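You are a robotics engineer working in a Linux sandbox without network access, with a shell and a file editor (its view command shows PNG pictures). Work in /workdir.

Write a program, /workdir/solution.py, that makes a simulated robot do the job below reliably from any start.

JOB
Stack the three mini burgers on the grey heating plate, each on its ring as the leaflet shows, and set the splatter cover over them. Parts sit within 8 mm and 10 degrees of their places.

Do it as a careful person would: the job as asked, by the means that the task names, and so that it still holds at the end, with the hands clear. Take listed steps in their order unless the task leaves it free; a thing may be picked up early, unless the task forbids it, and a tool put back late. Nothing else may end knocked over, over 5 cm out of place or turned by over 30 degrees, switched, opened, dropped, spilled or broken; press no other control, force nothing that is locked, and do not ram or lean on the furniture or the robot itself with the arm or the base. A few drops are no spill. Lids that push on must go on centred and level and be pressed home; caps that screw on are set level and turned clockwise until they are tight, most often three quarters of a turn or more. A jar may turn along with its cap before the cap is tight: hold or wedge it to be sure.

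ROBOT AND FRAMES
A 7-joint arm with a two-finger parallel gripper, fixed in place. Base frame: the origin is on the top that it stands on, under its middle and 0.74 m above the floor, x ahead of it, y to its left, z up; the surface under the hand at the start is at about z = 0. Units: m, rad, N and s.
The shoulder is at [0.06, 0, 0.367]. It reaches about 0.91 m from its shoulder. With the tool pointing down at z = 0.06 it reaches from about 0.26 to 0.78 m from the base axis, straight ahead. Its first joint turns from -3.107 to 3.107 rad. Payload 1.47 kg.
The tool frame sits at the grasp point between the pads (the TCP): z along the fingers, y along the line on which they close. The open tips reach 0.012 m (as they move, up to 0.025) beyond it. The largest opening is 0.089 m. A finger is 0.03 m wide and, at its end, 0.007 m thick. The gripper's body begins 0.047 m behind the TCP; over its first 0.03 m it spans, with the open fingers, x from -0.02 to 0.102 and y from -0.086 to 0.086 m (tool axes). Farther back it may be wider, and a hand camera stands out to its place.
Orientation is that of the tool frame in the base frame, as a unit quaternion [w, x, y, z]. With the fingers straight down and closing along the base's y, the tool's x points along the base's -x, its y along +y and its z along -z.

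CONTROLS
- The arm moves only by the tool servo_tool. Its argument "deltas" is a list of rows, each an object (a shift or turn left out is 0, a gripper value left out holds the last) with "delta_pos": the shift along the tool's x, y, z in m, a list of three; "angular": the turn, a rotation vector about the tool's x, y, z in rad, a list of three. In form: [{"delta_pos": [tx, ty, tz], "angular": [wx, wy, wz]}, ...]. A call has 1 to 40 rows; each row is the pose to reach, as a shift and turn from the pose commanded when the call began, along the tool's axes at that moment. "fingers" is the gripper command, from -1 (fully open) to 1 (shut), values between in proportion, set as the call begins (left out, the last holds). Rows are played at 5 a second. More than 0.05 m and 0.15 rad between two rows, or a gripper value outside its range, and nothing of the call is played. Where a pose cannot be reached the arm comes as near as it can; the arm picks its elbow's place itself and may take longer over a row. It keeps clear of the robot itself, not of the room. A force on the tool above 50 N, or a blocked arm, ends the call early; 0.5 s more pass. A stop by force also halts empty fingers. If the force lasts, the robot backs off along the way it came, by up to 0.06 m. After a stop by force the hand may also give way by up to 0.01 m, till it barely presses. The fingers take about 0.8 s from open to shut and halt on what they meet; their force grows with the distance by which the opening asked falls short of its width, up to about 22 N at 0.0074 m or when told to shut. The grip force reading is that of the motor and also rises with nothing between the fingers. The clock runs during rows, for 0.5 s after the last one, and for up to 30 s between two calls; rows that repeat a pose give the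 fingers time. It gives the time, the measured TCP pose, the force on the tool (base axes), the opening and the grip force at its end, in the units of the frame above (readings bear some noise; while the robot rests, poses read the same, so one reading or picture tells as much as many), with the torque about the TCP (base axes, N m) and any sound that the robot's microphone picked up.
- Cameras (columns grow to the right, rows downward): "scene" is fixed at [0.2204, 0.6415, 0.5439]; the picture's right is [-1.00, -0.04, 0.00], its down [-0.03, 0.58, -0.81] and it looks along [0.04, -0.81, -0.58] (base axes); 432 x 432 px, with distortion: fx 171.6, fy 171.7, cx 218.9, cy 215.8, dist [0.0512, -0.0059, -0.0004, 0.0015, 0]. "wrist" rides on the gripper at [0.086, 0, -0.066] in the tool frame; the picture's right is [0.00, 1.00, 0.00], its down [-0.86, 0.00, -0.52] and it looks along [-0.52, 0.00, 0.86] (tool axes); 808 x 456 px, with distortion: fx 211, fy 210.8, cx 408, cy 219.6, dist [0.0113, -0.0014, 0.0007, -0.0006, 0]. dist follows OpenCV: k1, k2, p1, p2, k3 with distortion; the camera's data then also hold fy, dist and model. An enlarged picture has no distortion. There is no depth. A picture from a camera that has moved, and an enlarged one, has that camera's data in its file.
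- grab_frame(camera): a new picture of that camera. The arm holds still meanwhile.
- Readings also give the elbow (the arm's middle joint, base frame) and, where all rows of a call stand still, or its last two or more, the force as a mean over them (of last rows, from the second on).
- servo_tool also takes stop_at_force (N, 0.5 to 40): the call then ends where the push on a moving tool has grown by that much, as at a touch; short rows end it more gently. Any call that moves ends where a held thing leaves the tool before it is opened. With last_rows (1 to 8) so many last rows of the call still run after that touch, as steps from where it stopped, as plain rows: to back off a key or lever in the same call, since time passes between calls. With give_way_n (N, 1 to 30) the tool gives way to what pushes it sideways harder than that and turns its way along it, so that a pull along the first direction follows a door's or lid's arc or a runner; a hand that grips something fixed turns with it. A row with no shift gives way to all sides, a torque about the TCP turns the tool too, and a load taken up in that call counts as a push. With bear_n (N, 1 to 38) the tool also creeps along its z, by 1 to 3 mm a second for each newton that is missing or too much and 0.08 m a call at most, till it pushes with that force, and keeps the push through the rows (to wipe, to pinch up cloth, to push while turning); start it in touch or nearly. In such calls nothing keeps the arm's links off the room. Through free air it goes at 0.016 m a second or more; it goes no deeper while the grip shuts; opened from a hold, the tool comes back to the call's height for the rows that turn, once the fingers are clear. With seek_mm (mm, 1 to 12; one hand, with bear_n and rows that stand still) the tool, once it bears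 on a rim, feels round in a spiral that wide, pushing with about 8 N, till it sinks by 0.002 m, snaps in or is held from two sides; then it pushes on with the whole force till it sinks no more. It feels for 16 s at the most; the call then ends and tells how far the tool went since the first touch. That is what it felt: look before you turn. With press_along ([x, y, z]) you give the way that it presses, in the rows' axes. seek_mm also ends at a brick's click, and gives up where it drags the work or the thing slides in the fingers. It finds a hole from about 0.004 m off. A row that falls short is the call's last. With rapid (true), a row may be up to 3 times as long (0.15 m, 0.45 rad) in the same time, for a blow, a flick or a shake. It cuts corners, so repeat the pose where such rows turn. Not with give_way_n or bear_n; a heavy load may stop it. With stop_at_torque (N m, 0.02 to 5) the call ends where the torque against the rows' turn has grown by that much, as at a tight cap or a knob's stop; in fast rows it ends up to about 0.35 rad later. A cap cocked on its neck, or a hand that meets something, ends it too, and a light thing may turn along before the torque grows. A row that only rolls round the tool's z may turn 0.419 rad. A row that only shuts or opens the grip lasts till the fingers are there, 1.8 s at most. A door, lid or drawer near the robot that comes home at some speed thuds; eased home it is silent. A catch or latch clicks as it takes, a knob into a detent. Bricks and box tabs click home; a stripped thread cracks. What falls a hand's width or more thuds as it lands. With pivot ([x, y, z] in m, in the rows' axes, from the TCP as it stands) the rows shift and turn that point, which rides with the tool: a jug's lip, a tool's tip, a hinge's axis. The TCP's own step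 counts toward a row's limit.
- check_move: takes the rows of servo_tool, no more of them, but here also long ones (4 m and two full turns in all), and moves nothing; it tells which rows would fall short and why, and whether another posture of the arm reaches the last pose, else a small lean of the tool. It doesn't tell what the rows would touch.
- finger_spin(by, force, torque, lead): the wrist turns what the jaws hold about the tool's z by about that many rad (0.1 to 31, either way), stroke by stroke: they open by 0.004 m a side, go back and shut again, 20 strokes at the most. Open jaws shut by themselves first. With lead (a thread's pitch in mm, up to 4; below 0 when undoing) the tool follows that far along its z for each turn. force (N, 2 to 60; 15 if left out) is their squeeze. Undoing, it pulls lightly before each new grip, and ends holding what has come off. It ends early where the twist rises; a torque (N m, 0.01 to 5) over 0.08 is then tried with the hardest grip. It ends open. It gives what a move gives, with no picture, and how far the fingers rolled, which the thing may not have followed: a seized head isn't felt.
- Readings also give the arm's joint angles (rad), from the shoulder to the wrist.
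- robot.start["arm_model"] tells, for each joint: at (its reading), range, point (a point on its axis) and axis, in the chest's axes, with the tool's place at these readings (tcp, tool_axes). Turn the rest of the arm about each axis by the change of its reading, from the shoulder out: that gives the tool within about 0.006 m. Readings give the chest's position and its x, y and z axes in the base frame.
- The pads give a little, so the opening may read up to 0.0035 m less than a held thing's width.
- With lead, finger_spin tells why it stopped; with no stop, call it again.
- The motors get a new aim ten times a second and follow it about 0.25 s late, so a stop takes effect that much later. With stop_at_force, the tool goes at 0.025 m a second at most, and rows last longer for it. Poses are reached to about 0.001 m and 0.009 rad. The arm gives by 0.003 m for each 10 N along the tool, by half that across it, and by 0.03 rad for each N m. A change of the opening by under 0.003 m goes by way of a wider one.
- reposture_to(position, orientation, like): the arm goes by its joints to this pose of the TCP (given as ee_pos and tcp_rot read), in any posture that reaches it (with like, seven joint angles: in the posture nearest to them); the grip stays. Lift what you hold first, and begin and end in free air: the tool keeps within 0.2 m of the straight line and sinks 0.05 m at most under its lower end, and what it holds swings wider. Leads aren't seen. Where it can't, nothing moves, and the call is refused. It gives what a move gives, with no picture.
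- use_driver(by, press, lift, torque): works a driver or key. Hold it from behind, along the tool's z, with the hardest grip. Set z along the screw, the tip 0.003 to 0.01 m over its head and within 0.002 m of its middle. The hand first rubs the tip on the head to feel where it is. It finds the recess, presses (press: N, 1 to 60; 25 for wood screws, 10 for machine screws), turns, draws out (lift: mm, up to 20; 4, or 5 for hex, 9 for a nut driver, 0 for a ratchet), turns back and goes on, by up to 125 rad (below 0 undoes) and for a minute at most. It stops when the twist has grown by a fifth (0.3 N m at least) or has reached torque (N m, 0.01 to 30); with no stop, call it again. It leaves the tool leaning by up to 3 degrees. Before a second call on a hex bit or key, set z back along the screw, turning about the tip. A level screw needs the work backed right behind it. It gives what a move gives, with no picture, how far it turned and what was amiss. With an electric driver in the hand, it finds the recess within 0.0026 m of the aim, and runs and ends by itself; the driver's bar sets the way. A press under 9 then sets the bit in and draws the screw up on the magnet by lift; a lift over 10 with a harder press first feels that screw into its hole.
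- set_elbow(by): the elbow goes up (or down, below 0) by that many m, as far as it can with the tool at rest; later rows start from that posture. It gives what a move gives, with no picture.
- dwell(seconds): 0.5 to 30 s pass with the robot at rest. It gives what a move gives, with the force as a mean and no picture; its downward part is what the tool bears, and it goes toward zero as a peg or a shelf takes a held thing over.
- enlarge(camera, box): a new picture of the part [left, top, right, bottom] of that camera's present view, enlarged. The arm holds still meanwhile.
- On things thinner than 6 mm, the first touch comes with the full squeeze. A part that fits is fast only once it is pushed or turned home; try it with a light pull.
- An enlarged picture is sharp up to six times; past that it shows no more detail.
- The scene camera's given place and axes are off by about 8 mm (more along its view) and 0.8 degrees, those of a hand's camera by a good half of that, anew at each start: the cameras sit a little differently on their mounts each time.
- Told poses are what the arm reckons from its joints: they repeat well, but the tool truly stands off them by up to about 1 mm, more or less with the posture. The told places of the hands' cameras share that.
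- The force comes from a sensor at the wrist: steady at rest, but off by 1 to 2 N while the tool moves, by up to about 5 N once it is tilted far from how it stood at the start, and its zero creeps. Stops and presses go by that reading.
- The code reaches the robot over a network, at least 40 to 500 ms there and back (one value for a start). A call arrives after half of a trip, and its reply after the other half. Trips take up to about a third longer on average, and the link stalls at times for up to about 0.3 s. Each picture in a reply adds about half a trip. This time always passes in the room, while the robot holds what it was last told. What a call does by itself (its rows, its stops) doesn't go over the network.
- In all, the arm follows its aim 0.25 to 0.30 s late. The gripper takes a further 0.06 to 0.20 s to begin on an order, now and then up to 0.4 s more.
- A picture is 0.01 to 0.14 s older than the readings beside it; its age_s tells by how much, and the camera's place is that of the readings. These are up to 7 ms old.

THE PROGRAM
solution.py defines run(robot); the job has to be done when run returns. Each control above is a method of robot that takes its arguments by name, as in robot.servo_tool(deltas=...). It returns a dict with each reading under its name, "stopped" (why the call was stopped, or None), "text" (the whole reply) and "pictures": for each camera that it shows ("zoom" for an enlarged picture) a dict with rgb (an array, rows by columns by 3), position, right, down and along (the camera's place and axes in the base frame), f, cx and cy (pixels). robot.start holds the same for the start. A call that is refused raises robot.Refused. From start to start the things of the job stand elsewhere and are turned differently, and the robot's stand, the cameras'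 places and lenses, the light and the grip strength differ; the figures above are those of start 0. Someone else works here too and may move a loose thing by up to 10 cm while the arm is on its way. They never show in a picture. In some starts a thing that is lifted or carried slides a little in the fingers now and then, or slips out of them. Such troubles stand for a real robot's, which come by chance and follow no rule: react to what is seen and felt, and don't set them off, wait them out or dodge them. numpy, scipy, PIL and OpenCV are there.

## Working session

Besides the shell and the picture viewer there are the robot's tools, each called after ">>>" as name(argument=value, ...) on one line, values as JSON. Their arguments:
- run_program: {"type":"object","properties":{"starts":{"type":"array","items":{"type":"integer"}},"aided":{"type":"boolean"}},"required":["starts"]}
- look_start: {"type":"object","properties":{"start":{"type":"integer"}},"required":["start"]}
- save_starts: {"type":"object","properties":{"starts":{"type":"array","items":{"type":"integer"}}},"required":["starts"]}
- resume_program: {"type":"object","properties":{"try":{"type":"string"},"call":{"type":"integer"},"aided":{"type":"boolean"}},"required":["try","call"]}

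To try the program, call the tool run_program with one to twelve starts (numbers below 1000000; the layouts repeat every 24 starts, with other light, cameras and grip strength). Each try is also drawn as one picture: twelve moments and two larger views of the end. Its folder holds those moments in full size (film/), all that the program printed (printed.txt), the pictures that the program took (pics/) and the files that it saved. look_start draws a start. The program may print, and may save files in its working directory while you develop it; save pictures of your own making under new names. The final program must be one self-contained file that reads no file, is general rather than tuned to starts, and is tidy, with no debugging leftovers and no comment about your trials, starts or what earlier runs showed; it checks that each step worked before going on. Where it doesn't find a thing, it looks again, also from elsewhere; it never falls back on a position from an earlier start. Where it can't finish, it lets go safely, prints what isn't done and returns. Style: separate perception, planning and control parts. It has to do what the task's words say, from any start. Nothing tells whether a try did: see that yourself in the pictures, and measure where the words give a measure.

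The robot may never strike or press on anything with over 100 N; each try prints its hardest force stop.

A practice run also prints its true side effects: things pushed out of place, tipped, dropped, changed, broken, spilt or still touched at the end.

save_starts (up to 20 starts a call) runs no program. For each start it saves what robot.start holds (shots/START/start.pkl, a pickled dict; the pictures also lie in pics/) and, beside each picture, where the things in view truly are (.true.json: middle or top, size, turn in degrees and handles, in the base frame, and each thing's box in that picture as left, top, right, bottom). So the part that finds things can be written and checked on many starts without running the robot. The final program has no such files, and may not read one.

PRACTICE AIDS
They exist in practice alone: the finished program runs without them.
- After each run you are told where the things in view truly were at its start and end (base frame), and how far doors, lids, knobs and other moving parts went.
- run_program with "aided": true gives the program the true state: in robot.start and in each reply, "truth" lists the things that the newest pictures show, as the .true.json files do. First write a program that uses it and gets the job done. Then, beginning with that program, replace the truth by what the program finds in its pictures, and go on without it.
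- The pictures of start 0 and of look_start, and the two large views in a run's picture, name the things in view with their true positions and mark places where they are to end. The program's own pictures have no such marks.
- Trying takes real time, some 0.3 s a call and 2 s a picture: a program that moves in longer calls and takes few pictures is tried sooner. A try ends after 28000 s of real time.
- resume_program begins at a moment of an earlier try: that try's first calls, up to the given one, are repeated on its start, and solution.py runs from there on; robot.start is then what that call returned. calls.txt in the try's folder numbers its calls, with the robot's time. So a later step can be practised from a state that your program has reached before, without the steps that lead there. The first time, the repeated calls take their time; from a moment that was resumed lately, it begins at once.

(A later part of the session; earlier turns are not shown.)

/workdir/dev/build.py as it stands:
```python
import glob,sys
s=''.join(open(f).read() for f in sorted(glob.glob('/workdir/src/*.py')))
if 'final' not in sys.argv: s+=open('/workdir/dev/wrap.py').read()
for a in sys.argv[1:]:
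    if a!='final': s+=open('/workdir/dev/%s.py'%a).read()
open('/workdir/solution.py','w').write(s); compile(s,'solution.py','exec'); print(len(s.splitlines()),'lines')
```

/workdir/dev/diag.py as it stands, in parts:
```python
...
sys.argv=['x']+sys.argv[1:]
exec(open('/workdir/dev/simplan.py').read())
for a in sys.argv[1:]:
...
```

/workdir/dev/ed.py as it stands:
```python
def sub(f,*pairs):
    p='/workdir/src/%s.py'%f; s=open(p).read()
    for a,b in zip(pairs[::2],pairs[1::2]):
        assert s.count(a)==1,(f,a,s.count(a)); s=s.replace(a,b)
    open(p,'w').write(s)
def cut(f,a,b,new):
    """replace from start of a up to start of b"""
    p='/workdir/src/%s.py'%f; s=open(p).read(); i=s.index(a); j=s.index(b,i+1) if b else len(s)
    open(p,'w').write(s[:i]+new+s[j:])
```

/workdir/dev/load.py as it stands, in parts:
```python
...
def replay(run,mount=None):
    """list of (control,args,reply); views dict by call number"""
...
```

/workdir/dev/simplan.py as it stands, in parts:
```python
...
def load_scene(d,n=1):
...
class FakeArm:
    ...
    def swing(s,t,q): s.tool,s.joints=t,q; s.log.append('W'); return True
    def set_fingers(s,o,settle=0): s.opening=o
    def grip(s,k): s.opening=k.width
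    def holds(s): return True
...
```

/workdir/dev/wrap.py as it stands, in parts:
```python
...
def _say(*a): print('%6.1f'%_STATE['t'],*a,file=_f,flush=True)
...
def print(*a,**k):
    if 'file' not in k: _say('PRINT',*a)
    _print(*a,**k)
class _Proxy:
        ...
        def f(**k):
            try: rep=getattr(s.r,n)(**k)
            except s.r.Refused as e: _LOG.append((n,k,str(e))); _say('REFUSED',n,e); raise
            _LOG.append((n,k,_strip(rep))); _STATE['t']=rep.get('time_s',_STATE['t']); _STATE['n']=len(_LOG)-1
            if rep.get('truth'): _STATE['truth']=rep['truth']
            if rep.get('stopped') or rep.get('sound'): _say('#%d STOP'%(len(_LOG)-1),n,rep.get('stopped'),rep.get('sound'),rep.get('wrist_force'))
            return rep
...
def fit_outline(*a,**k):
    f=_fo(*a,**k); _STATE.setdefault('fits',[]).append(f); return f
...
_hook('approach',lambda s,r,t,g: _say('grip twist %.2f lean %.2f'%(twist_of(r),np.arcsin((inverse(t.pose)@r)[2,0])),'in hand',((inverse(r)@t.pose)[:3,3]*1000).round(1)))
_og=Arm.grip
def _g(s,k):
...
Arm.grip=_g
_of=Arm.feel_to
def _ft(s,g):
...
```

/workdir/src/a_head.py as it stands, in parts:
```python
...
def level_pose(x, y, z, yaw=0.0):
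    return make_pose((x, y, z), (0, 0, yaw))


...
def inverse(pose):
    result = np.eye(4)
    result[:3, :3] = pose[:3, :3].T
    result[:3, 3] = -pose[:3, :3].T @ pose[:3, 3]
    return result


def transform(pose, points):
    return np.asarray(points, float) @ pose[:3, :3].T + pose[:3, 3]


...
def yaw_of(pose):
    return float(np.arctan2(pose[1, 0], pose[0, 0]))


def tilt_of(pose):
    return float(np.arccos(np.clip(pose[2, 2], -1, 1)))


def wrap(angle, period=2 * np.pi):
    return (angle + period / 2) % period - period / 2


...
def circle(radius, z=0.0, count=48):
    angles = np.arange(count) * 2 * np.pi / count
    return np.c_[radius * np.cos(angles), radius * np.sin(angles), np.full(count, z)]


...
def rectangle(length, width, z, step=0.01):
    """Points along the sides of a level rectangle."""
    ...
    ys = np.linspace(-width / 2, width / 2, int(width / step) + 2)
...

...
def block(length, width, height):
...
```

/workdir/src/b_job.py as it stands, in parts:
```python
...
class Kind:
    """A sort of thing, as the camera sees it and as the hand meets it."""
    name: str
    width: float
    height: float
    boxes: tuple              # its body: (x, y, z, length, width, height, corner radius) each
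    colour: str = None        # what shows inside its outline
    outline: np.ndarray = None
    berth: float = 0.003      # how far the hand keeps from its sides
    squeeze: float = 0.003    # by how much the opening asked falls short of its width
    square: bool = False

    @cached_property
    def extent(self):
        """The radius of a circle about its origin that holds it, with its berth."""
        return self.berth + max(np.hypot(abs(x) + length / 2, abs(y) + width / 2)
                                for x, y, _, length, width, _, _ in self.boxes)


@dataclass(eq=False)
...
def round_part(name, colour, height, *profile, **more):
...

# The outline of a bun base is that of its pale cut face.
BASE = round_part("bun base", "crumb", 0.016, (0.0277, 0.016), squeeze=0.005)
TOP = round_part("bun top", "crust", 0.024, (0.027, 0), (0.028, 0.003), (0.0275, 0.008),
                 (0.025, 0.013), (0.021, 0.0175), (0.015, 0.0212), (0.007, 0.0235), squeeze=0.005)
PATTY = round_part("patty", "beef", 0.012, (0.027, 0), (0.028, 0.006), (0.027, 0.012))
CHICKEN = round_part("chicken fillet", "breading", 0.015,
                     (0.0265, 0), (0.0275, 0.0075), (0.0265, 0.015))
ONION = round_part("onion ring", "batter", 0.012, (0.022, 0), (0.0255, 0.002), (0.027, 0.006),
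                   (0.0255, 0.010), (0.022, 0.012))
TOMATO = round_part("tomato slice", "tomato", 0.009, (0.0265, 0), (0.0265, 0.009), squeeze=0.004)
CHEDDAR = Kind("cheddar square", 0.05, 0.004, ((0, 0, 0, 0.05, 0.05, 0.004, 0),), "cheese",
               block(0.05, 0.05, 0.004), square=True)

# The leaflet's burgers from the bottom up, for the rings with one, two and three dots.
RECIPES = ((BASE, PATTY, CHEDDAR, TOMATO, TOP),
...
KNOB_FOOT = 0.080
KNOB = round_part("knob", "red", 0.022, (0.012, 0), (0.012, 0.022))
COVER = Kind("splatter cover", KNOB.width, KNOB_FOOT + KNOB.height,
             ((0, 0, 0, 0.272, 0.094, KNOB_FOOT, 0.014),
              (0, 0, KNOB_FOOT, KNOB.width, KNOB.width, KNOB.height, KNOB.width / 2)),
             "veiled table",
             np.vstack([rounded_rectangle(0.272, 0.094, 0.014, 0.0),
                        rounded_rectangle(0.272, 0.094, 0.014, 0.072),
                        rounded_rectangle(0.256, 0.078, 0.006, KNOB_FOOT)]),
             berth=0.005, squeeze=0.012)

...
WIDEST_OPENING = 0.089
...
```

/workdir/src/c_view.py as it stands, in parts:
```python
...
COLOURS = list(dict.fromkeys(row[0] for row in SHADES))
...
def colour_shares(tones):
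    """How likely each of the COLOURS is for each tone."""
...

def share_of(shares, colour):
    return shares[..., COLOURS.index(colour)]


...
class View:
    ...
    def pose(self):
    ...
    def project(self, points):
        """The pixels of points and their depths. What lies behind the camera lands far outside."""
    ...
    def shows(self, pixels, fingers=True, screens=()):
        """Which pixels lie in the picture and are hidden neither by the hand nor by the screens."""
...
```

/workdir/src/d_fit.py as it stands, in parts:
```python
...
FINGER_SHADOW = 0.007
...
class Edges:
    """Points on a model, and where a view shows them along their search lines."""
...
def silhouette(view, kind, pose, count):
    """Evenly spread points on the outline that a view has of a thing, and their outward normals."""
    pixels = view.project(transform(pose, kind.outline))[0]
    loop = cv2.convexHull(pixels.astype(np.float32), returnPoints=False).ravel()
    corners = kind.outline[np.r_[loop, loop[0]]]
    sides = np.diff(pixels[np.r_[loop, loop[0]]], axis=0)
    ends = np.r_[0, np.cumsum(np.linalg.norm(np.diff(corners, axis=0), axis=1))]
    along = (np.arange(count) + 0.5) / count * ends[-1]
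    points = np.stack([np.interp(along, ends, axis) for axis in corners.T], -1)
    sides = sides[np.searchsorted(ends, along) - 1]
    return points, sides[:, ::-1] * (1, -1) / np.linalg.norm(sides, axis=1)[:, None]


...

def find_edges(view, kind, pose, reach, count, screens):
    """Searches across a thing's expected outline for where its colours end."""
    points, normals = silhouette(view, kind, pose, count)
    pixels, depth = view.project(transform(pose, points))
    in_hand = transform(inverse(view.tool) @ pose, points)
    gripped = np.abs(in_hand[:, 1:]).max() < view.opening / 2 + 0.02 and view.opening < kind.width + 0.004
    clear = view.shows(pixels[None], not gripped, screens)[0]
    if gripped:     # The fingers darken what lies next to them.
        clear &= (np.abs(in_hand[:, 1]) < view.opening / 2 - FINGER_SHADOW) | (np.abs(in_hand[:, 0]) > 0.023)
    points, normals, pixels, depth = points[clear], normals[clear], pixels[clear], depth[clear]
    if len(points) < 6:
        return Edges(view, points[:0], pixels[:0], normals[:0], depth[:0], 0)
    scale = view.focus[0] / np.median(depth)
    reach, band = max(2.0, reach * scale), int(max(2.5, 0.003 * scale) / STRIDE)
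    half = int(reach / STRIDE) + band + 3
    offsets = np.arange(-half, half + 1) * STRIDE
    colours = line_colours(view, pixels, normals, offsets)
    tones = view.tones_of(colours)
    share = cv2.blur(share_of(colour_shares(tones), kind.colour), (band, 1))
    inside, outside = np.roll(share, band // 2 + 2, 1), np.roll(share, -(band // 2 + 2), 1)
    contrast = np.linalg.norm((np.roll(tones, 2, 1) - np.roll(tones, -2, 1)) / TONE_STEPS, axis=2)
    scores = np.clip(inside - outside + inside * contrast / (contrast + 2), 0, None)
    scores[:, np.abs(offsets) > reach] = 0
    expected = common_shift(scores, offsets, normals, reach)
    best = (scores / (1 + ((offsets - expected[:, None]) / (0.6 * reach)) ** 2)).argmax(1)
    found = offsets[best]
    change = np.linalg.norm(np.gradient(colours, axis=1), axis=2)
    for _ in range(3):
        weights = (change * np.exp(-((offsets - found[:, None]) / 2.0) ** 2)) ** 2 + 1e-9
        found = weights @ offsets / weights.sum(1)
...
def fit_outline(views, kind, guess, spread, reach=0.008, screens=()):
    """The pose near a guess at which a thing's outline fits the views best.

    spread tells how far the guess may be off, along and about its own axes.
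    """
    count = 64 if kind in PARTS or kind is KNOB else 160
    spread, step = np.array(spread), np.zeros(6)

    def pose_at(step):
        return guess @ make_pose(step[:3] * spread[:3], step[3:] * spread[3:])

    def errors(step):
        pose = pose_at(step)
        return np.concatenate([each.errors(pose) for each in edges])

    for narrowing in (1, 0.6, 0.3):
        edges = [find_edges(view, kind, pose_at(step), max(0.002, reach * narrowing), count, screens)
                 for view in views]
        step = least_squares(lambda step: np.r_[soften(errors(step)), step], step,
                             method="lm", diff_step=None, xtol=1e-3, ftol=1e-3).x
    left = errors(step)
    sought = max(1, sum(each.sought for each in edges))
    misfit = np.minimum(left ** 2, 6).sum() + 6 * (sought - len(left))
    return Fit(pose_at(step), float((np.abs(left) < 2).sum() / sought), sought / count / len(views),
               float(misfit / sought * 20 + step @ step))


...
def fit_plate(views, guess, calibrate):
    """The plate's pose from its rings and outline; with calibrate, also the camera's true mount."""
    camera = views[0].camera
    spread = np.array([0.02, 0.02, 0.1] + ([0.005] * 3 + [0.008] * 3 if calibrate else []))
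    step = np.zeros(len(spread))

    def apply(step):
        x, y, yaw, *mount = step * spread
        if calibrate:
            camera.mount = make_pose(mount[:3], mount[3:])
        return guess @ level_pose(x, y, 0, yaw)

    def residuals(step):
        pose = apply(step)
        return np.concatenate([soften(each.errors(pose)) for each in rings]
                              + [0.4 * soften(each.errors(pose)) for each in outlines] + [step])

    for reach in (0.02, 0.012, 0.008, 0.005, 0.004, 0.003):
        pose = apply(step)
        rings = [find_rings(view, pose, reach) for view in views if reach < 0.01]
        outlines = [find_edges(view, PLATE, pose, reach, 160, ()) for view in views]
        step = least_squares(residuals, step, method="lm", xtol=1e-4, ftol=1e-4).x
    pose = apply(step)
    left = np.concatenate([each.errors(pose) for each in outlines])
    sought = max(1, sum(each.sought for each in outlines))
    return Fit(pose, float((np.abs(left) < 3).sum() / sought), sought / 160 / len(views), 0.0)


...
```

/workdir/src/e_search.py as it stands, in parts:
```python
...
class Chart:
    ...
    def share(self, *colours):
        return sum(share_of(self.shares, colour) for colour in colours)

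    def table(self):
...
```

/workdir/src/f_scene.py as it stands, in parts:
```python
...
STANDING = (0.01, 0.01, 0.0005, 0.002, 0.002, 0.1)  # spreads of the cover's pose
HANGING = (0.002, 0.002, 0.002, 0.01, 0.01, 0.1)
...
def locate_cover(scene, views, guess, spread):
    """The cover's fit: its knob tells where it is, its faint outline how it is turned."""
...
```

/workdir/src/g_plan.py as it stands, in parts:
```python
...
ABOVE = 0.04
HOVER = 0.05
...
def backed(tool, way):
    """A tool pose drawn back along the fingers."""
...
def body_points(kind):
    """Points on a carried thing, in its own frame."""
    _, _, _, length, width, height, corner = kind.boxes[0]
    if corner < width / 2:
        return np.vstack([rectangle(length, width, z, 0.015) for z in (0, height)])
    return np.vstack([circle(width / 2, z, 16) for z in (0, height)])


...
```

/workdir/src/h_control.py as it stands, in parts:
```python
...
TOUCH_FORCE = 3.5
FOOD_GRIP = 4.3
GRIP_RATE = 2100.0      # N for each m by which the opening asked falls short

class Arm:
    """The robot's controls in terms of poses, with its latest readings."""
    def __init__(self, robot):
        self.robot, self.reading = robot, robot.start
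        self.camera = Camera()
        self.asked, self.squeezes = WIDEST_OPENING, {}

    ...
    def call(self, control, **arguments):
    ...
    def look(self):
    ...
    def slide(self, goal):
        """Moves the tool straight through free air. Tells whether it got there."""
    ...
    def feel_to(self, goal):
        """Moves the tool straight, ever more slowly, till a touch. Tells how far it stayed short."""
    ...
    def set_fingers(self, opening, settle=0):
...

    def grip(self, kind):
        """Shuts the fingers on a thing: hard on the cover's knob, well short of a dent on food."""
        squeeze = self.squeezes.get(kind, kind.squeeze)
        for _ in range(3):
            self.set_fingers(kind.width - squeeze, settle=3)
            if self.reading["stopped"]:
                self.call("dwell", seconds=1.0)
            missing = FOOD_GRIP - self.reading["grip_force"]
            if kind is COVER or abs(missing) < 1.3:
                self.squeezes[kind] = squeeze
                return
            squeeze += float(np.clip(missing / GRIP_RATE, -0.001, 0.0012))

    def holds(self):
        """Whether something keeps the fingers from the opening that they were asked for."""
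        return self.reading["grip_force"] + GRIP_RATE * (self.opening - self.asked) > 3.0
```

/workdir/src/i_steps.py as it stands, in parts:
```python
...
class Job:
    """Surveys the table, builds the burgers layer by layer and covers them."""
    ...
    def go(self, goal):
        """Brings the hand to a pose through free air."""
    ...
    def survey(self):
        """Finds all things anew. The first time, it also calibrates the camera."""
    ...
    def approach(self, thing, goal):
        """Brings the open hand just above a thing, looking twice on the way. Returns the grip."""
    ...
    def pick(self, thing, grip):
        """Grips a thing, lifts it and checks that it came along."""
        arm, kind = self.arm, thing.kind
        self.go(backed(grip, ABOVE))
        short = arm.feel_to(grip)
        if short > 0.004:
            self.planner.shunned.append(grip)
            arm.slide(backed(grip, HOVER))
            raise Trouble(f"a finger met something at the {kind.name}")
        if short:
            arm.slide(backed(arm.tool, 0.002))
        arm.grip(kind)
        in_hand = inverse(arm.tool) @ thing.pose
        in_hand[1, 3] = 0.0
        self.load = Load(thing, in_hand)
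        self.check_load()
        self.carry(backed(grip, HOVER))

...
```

```bash
cd /workdir
cat > dev/exp_profile.py <<'EOF'

def _work(self):
    a=self.arm; self.survey(); sc=self.scene
    strong=a.robot.start['ee_pos'][1]<0 and abs(sc.plate.pose[1,3]+.2)<.02
    plan={BASE:[(.048,.045),(.046,.042),(.030,)],TOP:[(.047,.044),(.045,.041),(.030,)],TOMATO:[(.047,.045,.040)],PATTY:[(.045,)],ONION:[(.045,)],CHICKEN:[(.045,)],CHEDDAR:[(.043,)]}
    if not strong: plan={BASE:[(.046,.043),(.040,)],TOP:[(.045,.042),(.039,)],TOMATO:[(.046,.043)],PATTY:[(.0505,)],CHEDDAR:[(.0455,)]}
    for kind,rows in plan.items():
        for t,asks in zip([p for p in sc.loose if p.kind is kind],rows):
            try:
                g=self.approach(t,None); self.go(backed(g,ABOVE)); a.feel_to(g)
            except Trouble as e: _say(e); continue
            for ask in asks:
                out=[]; a.set_fingers(ask,1); out.append((a.opening,a.reading['grip_force']))
                for s in (.5,.5,2): a.call('dwell',seconds=s); out.append((a.opening,a.reading['grip_force']))
                _say('SQ',kind.name,t.pose[:2,3].round(2),ask,out); a.set_fingers(kind.width+.016,1)
            a.slide(backed(g,HOVER)); a.look()
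Job.work=_work; Job.report=lambda s: None
EOF
python dev/build.py exp_profile
```

```text
1882 lines
```

>>> run_program(starts=[0,3], aided=true)

```text
start 0: the program ran to its end; ended at 315 s after 214 calls; force stops 0; side effects: mb heel3 broken; mb crown2 broken; picture: runs/017_start0/film.png
truly, at the start (base frame, m): heating plate middle [0.273, -0.2, 0.007], turned -90.0 degrees; mini bun base middle [0.201, 0.058, 0.018], turned -53.0 degrees; mini patty middle [0.234, -0.513, 0.016], turned -97.0 degrees; cheddar square middle [0.414, -0.608, 0.02], turned -90.0 degrees; tomato slice middle [0.435, -0.699, 0.005], turned -73.0 degrees; mini bun top middle [0.406, 0.161, 0.017], turned 80.0 degrees; mini bun base middle [0.524, 0.268, 0.008], turned 62.0 degrees; mini patty middle [0.558, -0.449, 0.006], turned 68.0 degrees; cheddar square middle [0.414, -0.52, 0.02], turned -90.0 degrees; mini patty middle [0.276, -0.401, 0.016], turned -161.0 degrees; mini bun top middle [0.433, 0.026, 0.012], turned 93.0 degrees; mini bun base middle [0.185, 0.306, 0.015], turned 153.0 degrees; chicken fillet middle [0.178, -0.3, 0.008], turned -145.0 degrees; onion ring middle [0.32, -0.683, 0.006], turned -179.0 degrees; cheddar square middle [0.414, -0.432, 0.02], turned -90.0 degrees; mini bun top middle [0.292, 0.02, 0.02], turned 167.0 degrees
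truly, at the end (base frame, m): heating plate middle [0.273, -0.2, 0.007], turned -90.0 degrees; mini bun base middle [0.201, 0.06, 0.018], turned -54.0 degrees; mini patty middle [0.235, -0.513, 0.016], turned -97.0 degrees; mini bun top middle [0.407, 0.162, 0.017], turned 78.0 degrees; mini bun base middle [0.524, 0.27, 0.008], turned 62.0 degrees; mini patty middle [0.558, -0.449, 0.006], turned 68.0 degrees; cheddar square middle [0.414, -0.52, 0.02], turned -90.0 degrees; mini patty middle [0.276, -0.401, 0.016], turned -161.0 degrees; mini bun top middle [0.433, 0.026, 0.012], turned 92.0 degrees; mini bun base middle [0.184, 0.307, 0.015], turned 152.0 degrees; chicken fillet middle [0.178, -0.3, 0.008], turned -146.0 degrees; cheddar square middle [0.415, -0.432, 0.02], turned -90.0 degrees; mini bun top middle [0.292, 0.021, 0.02], turned 168.0 degrees; splatter cover middle [0.439, -0.21, 0.051], turned -76.0 degrees; fillings board middle [0.328, -0.52, 0.009], turned -90.0 degrees; leaflet middle [0.643, -0.142, 0.133], turned -94.0 degrees

start 3: the program ran to its end; ended at 248 s after 140 calls; force stops 0; side effects: none; picture: runs/017_start3/film.png
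truly, at the start (base frame, m): heating plate middle [0.275, 0.061, 0.007], turned -94.0 degrees; mini bun base middle [0.234, 0.286, 0.018], turned -90.0 degrees; mini patty middle [0.442, -0.446, 0.006], turned 70.0 degrees; cheddar square middle [0.414, -0.358, 0.02], turned -90.0 degrees; tomato slice middle [0.531, -0.373, 0.005], turned 64.0 degrees; mini bun top middle [0.467, 0.299, 0.012], turned -132.0 degrees; mini bun base middle [0.557, 0.425, 0.008], turned -82.0 degrees; mini patty middle [0.061, -0.27, 0.006], turned -156.0 degrees; cheddar square middle [0.414, -0.27, 0.02], turned -90.0 degrees; mini patty middle [0.191, -0.182, 0.014], turned 128.0 degrees; mini bun top middle [0.266, 0.061, 0.018], turned -79.0 degrees; mini bun base middle [0.241, 0.572, 0.008], turned 127.0 degrees; chicken fillet middle [0.55, -0.166, 0.008], turned -124.0 degrees; onion ring middle [0.316, -0.299, 0.016], turned 39.0 degrees; cheddar square middle [0.414, -0.182, 0.02], turned -90.0 degrees; mini bun top middle [0.362, 0.585, 0.012], turned 21.0 degrees
truly, at the end (base frame, m): heating plate middle [0.275, 0.061, 0.007], turned -94.0 degrees; mini bun base middle [0.234, 0.286, 0.018], turned -90.0 degrees; mini patty middle [0.442, -0.446, 0.006], turned 70.0 degrees; cheddar square middle [0.414, -0.358, 0.02], turned -90.0 degrees; tomato slice middle [0.531, -0.373, 0.005], turned 64.0 degrees; mini patty middle [0.06, -0.27, 0.006], turned -156.0 degrees; cheddar square middle [0.414, -0.27, 0.02], turned -90.0 degrees; mini patty middle [0.191, -0.182, 0.014], turned 128.0 degrees; mini bun top middle [0.266, 0.061, 0.018], turned -79.0 degrees; mini bun base middle [0.241, 0.572, 0.008], turned 127.0 degrees; chicken fillet middle [0.55, -0.166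, 0.008], turned -124.0 degrees; onion ring middle [0.316, -0.299, 0.016], turned 39.0 degrees; cheddar square middle [0.413, -0.181, 0.02], turned -90.0 degrees; mini bun top middle [0.362, 0.584, 0.012], turned 19.0 degrees; splatter cover middle [0.438, 0.074, 0.051], turned -102.0 degrees; fillings board middle [0.328, -0.27, 0.009], turned -90.0 degrees
```

```bash
cd /workdir && grep -h -E "SQ|STOP|PRINT|raised|short" runs/017_start0/dev.txt runs/017_start3/dev.txt | cut -c1-170
```

```text
  56.8 SQ bun base [0.52 0.27] 0.048 [(0.0492, 3.3), (0.0492, 2.3), (0.0492, 3.3), (0.0492, 2.9)]
  64.5 SQ bun base [0.52 0.27] 0.045 [(0.0474, 4.7), (0.0474, 4.2), (0.0474, 4.2), (0.0474, 4.2)]
  83.9 SQ bun base [0.19 0.31] 0.046 [(0.0477, 3.8), (0.0477, 3.4), (0.0477, 3.5), (0.0477, 3.7)]
  92.0 SQ bun base [0.19 0.31] 0.042 [(0.0448, 5.5), (0.0448, 5.7), (0.0448, 6.0), (0.0448, 5.6)]
 112.0 SQ bun base [0.2  0.06] 0.03 [(0.0385, 17.2), (0.0355, 11.9), (0.0355, 12.0), (0.0355, 11.2)]
 132.4 SQ bun top [0.4  0.16] 0.047 [(0.0485, 3.3), (0.0485, 2.6), (0.0485, 2.6), (0.0485, 2.7)]
 140.8 SQ bun top [0.4  0.16] 0.044 [(0.0459, 5.2), (0.0459, 4.4), (0.0459, 4.9), (0.0459, 4.3)]
 162.4 SQ bun top [0.29 0.03] 0.045 [(0.0474, 5.0), (0.0474, 4.5), (0.0474, 4.2), (0.0474, 4.4)]
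 170.5 SQ bun top [0.29 0.03] 0.041 [(0.0444, 8.0), (0.044, 7.9), (0.044, 7.8), (0.044, 7.6)]
 192.2 SQ bun top [0.43 0.03] 0.03 [(0.0377, 15.9), (0.0363, 12.1), (0.0363, 13.1), (0.0363, 12.0)]
 218.0 SQ tomato slice [ 0.43 -0.7 ] 0.047 [(0.0474, 2.0), (0.0474, 1.9), (0.0474, 2.5), (0.0474, 1.9)]
 225.5 SQ tomato slice [ 0.43 -0.7 ] 0.045 [(0.0462, 2.5), (0.0462, 2.7), (0.0462, 3.0), (0.0462, 2.4)]
 233.5 SQ tomato slice [ 0.43 -0.7 ] 0.04 [(0.0425, 7.4), (0.0425, 6.5), (0.0425, 7.1), (0.0425, 6.5)]
 252.4 SQ patty [ 0.24 -0.51] 0.045 [(0.0525, 20.5), (0.0525, 20.5), (0.0525, 20.6), (0.0525, 20.7)]
 272.0 SQ onion ring [ 0.32 -0.68] 0.045 [(0.0536, 22.1), (0.0536, 21.9), (0.0536, 21.3), (0.0536, 21.6)]
 292.0 SQ chicken fillet [ 0.18 -0.3 ] 0.045 [(0.0514, 13.6), (0.0514, 14.1), (0.0514, 13.9), (0.0514, 13.4)]
 312.4 SQ cheddar square [ 0.42 -0.43] 0.043 [(0.0477, 10.4), (0.0477, 10.0), (0.0477, 10.4), (0.0477, 10.6)]
  68.2 SQ bun base [0.24 0.57] 0.046 [(0.048, 4.0), (0.048, 3.8), (0.048, 3.2), (0.048, 3.5)]
  77.2 SQ bun base [0.24 0.57] 0.043 [(0.0454, 5.3), (0.0454, 5.0), (0.0454, 5.4), (0.0454, 4.7)]
 100.1 SQ bun base [0.56 0.43] 0.04 [(0.0448, 8.5), (0.0442, 7.5), (0.0442, 6.7), (0.0442, 6.3)]
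 122.4 SQ bun top [0.47 0.3 ] 0.045 [(0.0474, 2.7), (0.0474, 3.7), (0.0474, 3.3), (0.0474, 3.1)]
 131.3 SQ bun top [0.47 0.3 ] 0.042 [(0.0448, 5.7), (0.0448, 5.5), (0.0448, 5.7), (0.0448, 5.5)]
 153.4 SQ bun top [0.36 0.59] 0.039 [(0.0432, 8.7), (0.0429, 7.3), (0.0429, 7.3), (0.0422, 6.8)]
 184.3 SQ tomato slice [ 0.53 -0.37] 0.046 [(0.0477, 2.2), (0.0477, 2.8), (0.0477, 2.6), (0.0477, 2.2)]
 194.0 SQ tomato slice [ 0.53 -0.37] 0.043 [(0.0454, 3.5), (0.0454, 4.4), (0.0454, 4.2), (0.0454, 3.6)]
 219.6 SQ patty [ 0.06 -0.27] 0.0505 [(0.0541, 7.0), (0.0541, 7.0), (0.0541, 6.8), (0.0541, 6.6)]
 244.1 SQ cheddar square [ 0.41 -0.18] 0.0455 [(0.0483, 5.5), (0.0483, 5.1), (0.0483, 5.0), (0.0483, 4.8)]
```

```bash
cd /workdir
python - <<'EOF'
import sys; sys.path.insert(0,'dev')
from ed import *
sub('b_job','''    outline: np.ndarray = None
''','''    outline: np.ndarray = None
    akin: tuple = ()          # other colours that it takes on, as in a highlight
''','''squeeze: float = 0.003    # by how much the opening asked falls short of its width''',
'''squeeze: float = 0.004    # by how much the opening asked falls short of its width''')
cut('b_job',"# The outline of a bun base","# The leaflet's burgers",'''# The squeezes come to about 5 N, well short of a dent; buns and tomato give a lot.
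# The outline of a bun base is that of its pale cut face.
BASE = round_part("bun base", "crumb", 0.016, (0.0277, 0.016), squeeze=0.011)
TOP = round_part("bun top", "crust", 0.024, (0.027, 0), (0.028, 0.003), (0.0275, 0.008),
                 (0.025, 0.013), (0.021, 0.0175), (0.015, 0.0212), (0.007, 0.0235),
                 akin=("breading", "batter", "wood"), squeeze=0.012)
PATTY = round_part("patty", "beef", 0.012, (0.027, 0), (0.028, 0.006), (0.027, 0.012))
CHICKEN = round_part("chicken fillet", "breading", 0.015,
                     (0.0265, 0), (0.0275, 0.0075), (0.0265, 0.015), akin=("crust",))
ONION = round_part("onion ring", "batter", 0.012, (0.022, 0), (0.0255, 0.002), (0.027, 0.006),
                   (0.0255, 0.010), (0.022, 0.012), squeeze=0.003)
TOMATO = round_part("tomato slice", "tomato", 0.009, (0.0265, 0), (0.0265, 0.009),
                    akin=("red", "beef"), squeeze=0.0095)
CHEDDAR = Kind("cheddar square", 0.05, 0.004, ((0, 0, 0, 0.05, 0.05, 0.004, 0),), "cheese",
               block(0.05, 0.05, 0.004), akin=("batter", "crust", "wood", "crumb"),
               squeeze=0.0037, square=True)

''')
sub('b_job','''KNOB = round_part("knob", "red", 0.022, (0.012, 0), (0.012, 0.022))''','''KNOB = round_part("knob", "red", 0.022, (0.012, 0), (0.012, 0.022), akin=("tomato", "beef"))''',
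'''             berth=0.005, squeeze=0.012)''','''             akin=("table", "grey", "white", "wood"), berth=0.005, squeeze=0.012)''',
'''    @cached_property
    def extent(self):''','''    @cached_property
    def round(self):
        _, _, _, length, _, _, corner = self.boxes[0]
        return length <= 2 * corner

    @cached_property
    def extent(self):''')
sub('c_view','''def share_of(shares, colour):
    return shares[..., COLOURS.index(colour)]
''','''def share_of(shares, *colours):
    return shares[..., [COLOURS.index(colour) for colour in colours]].sum(-1)
''')
sub('e_search','''        return sum(share_of(self.shares, colour) for colour in colours)
''','''        return share_of(self.shares, *colours)
''')
cut('d_fit','    pixels = view.project(transform(pose, kind.outline))[0]\n    loop','    sides = np.diff','''    pixels, depth = view.project(transform(pose, kind.outline))
    ahead = np.flatnonzero(depth > 0.02)
    if len(ahead) < 4:
        return np.empty((0, 3)), np.empty((0, 2))
    loop = ahead[cv2.convexHull(pixels[ahead].astype(np.float32), returnPoints=False).ravel()]
    corners = kind.outline[np.r_[loop, loop[0]]]
''')
cut('d_fit','    points, normals = silhouette(view','    scale = view.focus[0]','''    points, normals = silhouette(view, kind, pose, count)
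    clear = in_sight(view, kind, transform(pose, points), screens)
    points, normals = points[clear], normals[clear]
    pixels, depth = view.project(transform(pose, points))
    if len(points) < 6:
        return Edges(view, points[:0], pixels[:0], normals[:0], depth[:0], 0)
''')
sub('d_fit','def find_edges(','''def in_sight(view, kind, points, screens):
    """Which points on a thing's outline a view shows well."""
    if not len(points):
        return np.zeros(0, bool)
    x, y, z = np.abs(transform(inverse(view.tool), points)).T
    gripped = max(y.max(), z.max()) < kind.width / 2 + 0.02 and view.opening < kind.width + 0.004
    clear = view.shows(view.project(points)[0][None], not gripped, screens)[0]
    if gripped:     # The fingers darken what lies next to them.
        clear &= (y < view.opening / 2 - FINGER_SHADOW) | (x > 0.023)
    return clear


def find_edges(''',
'''    share = cv2.blur(share_of(colour_shares(tones), kind.colour), (band, 1))
    inside, outside = np.roll(share, band // 2 + 2, 1), np.roll(share, -(band // 2 + 2), 1)
''','''    shares, aside = cv2.blur(colour_shares(tones), (band, 1)), band // 2 + 2
    inside, outside = (np.roll(share_of(shares, kind.colour), way, 1) for way in (aside, -aside))
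    possible = inside + 0.75 * np.roll(share_of(shares, *kind.akin), aside, 1)
''','inside - outside + inside * contrast','inside - outside + possible * contrast',
'''    spread, step = np.array(spread), np.zeros(6)
''','''    spread, step = np.array(spread) * (1, 1, 1, 1, 1, not kind.round), np.zeros(6)
''','method="lm", diff_step=None, xtol','method="lm", xtol')
cut('h_control','    def grip(self, kind):',None,'''    def holds(self):
        """Whether something keeps the fingers from the opening that they were asked for."""
        return self.reading["grip_force"] + GRIP_RATE * (self.opening - self.asked) > 4.0
''')
sub('h_control','FOOD_GRIP = 4.3\n','','self.asked, self.squeezes = WIDEST_OPENING, {}','self.asked = WIDEST_OPENING')
sub('i_steps','arm.grip(kind)','arm.set_fingers(kind.width - kind.squeeze, settle=2)')
sub('g_plan','''    _, _, _, length, width, height, corner = kind.boxes[0]
    if corner < width / 2:
        return np.vstack([rectangle(length, width, z, 0.015) for z in (0, height)])
    return np.vstack([circle(width / 2, z, 16) for z in (0, height)])
''','''    _, _, _, length, width, height, _ = kind.boxes[0]
    return np.vstack([circle(width / 2, z, 16) if kind.round else rectangle(length, width, z, 0.015)
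                      for z in (0, height)])
''')
s=open('dev/wrap.py').read()
a=s.index('_og=Arm.grip'); b=s.index('_of=Arm.feel_to')
s=s[:a]+'''_og=Arm.set_fingers
def _g(s,o,settle=0):
    _og(s,o,settle)
    if settle: _say('squeeze %.4f'%o,s.opening,s.reading['grip_force'])
Arm.set_fingers=_g
'''+s[b:]
open('dev/wrap.py','w').write(s)
s=open('dev/simplan.py').read()
s=s.replace("def set_fingers(s,o,settle=0): s.opening=o","def set_fingers(s,o,settle=0): s.opening=o+.002*settle")
open('dev/simplan.py','w').write(s)
EOF
(python dev/label.py 016 > /tmp/label.txt 2>&1 &); time python dev/fitstat.py held rest 016_start22 010
```

```text
held bun base        n  13 mean [ 0. -0.  1.] sd [0.7 0.2 0.5] max 1.8 sup mean 1.00 min 1.00
held bun top         n   6 mean [0.  0.1 0.3] sd [0.4 0.3 0.3] max 0.8 sup mean 1.00 min 1.00
held cheddar square  n   9 mean [-0.1 -0.1  0.7] sd [0.9 0.1 0.4] max 1.5 sup mean 1.00 min 1.00
held chicken fillet  n   6 mean [0.5 0.1 0.2] sd [0.5 0.2 0.5] max 1.3 sup mean 1.00 min 1.00
held onion ring      n   4 mean [1. 0. 0.] sd [0.2 0.2 0.3] max 1.2 sup mean 1.00 min 1.00
held patty           n  10 mean [-0.1 -0.   0.5] sd [0.6 0.2 0.5] max 1.4 sup mean 1.00 min 1.00
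held tomato slice    n   5 mean [-0.7  0.   0.6] sd [0.5 0.2 0.6] max 1.2 sup mean 1.00 min 1.00
rest bun base        n  42 mean [0.2 0.2 0.2] sd [2.2 1.1 0.2] max 13.2 sup mean 0.95 min 0.02
rest bun top         n  65 mean [-0.2 -0.1 -0. ] sd [1.8 1.7 0.1] max 5.1 sup mean 0.40 min 0.00
rest cheddar square  n  22 mean [-0.2  0.   0.2] sd [0.4 0.4 0.1] max 1.1 sup mean 0.98 min 0.92
rest chicken fillet  n  13 mean [ 1.1 -0.  -0.1] sd [0.5 0.5 0.2] max 1.7 sup mean 0.98 min 0.94
rest onion ring      n   7 mean [ 0.3  0.  -0.1] sd [0.4 0.3 0.1] max 0.7 sup mean 0.98 min 0.94
rest patty           n  28 mean [ 0.7  0.  -0. ] sd [0.6 0.4 0.1] max 2.0 sup mean 0.89 min 0.73
rest tomato slice    n  15 mean [0.3 0.1 0.2] sd [0.8 0.5 0.1] max 2.0 sup mean 0.72 min 0.61
016_start22 435 bun top [ 0.6 -2.3  0. ] 0.92
016_start22 493 bun top [-1.2 -0.1  0. ] 0.2
016_start22 499 bun top [2.  4.4 0. ] 0.0
016_start22 518 bun top [ 3.   2.9 -0. ] 0.06
016_start22 518 bun top [-0.7  2.1  0. ] 0.0
016_start22 520 bun top [1.9 4.  0. ] 0.0
016_start22 522 bun top [ 2.2 -2.5  0. ] 0.0
016_start22 522 bun top [1.1 3.  0. ] 0.0
016_start22 558 bun top [2.2 1.8 0. ] 0.05
016_start22 558 bun top [4.  0.8 0. ] 0.0
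016_start22 560 bun top [1.6 3.7 0. ] 0.0
016_start22 562 bun top [ 3.7 -2.8  0. ] 0.0
016_start22 562 bun top [-3.3 -2.   0. ] 0.0
016_start22 598 bun top [-0.2 -2.   0. ] 0.0
016_start22 598 bun top [-2.6 -1.3  0. ] 0.0
real	0m14.048s
user	0m12.263s
sys	0m0.574s
```

```bash
cd /workdir && cat > /tmp/p.py <<'EOF'
import sys; sys.argv=['x']
exec(open('/workdir/dev/simplan.py').read())
L,V=replay('016_start22'); d='/workdir/runs/016_start22'
sc=load_scene(d,3); ims=[]
for i in (453,456,482,485,493,499,501):
    v=V[i]; g=sc.cover.pose if i<490 else level_pose(.287,.158,.006,np.radians(95))
    if i==493: g=level_pose(.2867,.1565,.096,np.radians(95)); f=fit_outline([v],COVER,g,HANGING,.008)
    else: f=locate_cover(sc,[v],g,STANDING)
    print(i,f.support,f.pose[:3,3],np.degrees(yaw_of(f.pose)),np.degrees(tilt_of(f.pose)))
    im=cv2.resize(np.clip((v.rgb-50)*2,0,255).astype(np.uint8),None,fx=2,fy=2,interpolation=cv2.INTER_CUBIC)
    for q in v.project(transform(f.pose,np.vstack([COVER.outline,rectangle(.24,.094,0,.02),rectangle(.24,.094,.072,.02),KNOB.outline[::3]+(0,0,.08)])))[0]: cv2.circle(im,(int(q[0]*2+.5),int(q[1]*2+.5)),1,(255,0,0),-1)
    for q in find_edges(v,COVER,f.pose,.003,160,()).pixels: cv2.circle(im,(int(q[0]*2+.5),int(q[1]*2+.5)),1,(0,255,255),-1)
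    ims.append(im[220:660,230:1400])
cv2.imwrite('/workdir/dev/a.png',np.vstack([ims[3],ims[4],ims[5]])[...,::-1])
EOF
python /tmp/p.py
```

```text
453 0.7875 [0.4358 0.153  0.0004] 90.54160905101186 0.03129093678291206
456 0.6597222222222222 [ 0.4358  0.1521 -0.0002] 90.46676677624804 0.04362946335060696
482 0.75625 [0.4357 0.1521 0.0003] 90.60191585488373 0.02583736479507231
485 0.8680555555555556 [0.4357 0.1518 0.001 ] 90.37697598692618 0.029488855505942307
493 0.5602836879432624 [0.2875 0.1573 0.0951] 95.23264690969782 0.17467046428320612
499 0.782312925170068 [0.2872 0.1574 0.0074] 95.218088800721 0.0206324137075977
501 0.6379310344827587 [0.2871 0.1575 0.0064] 95.06279494931835 0.046053078874035466
```

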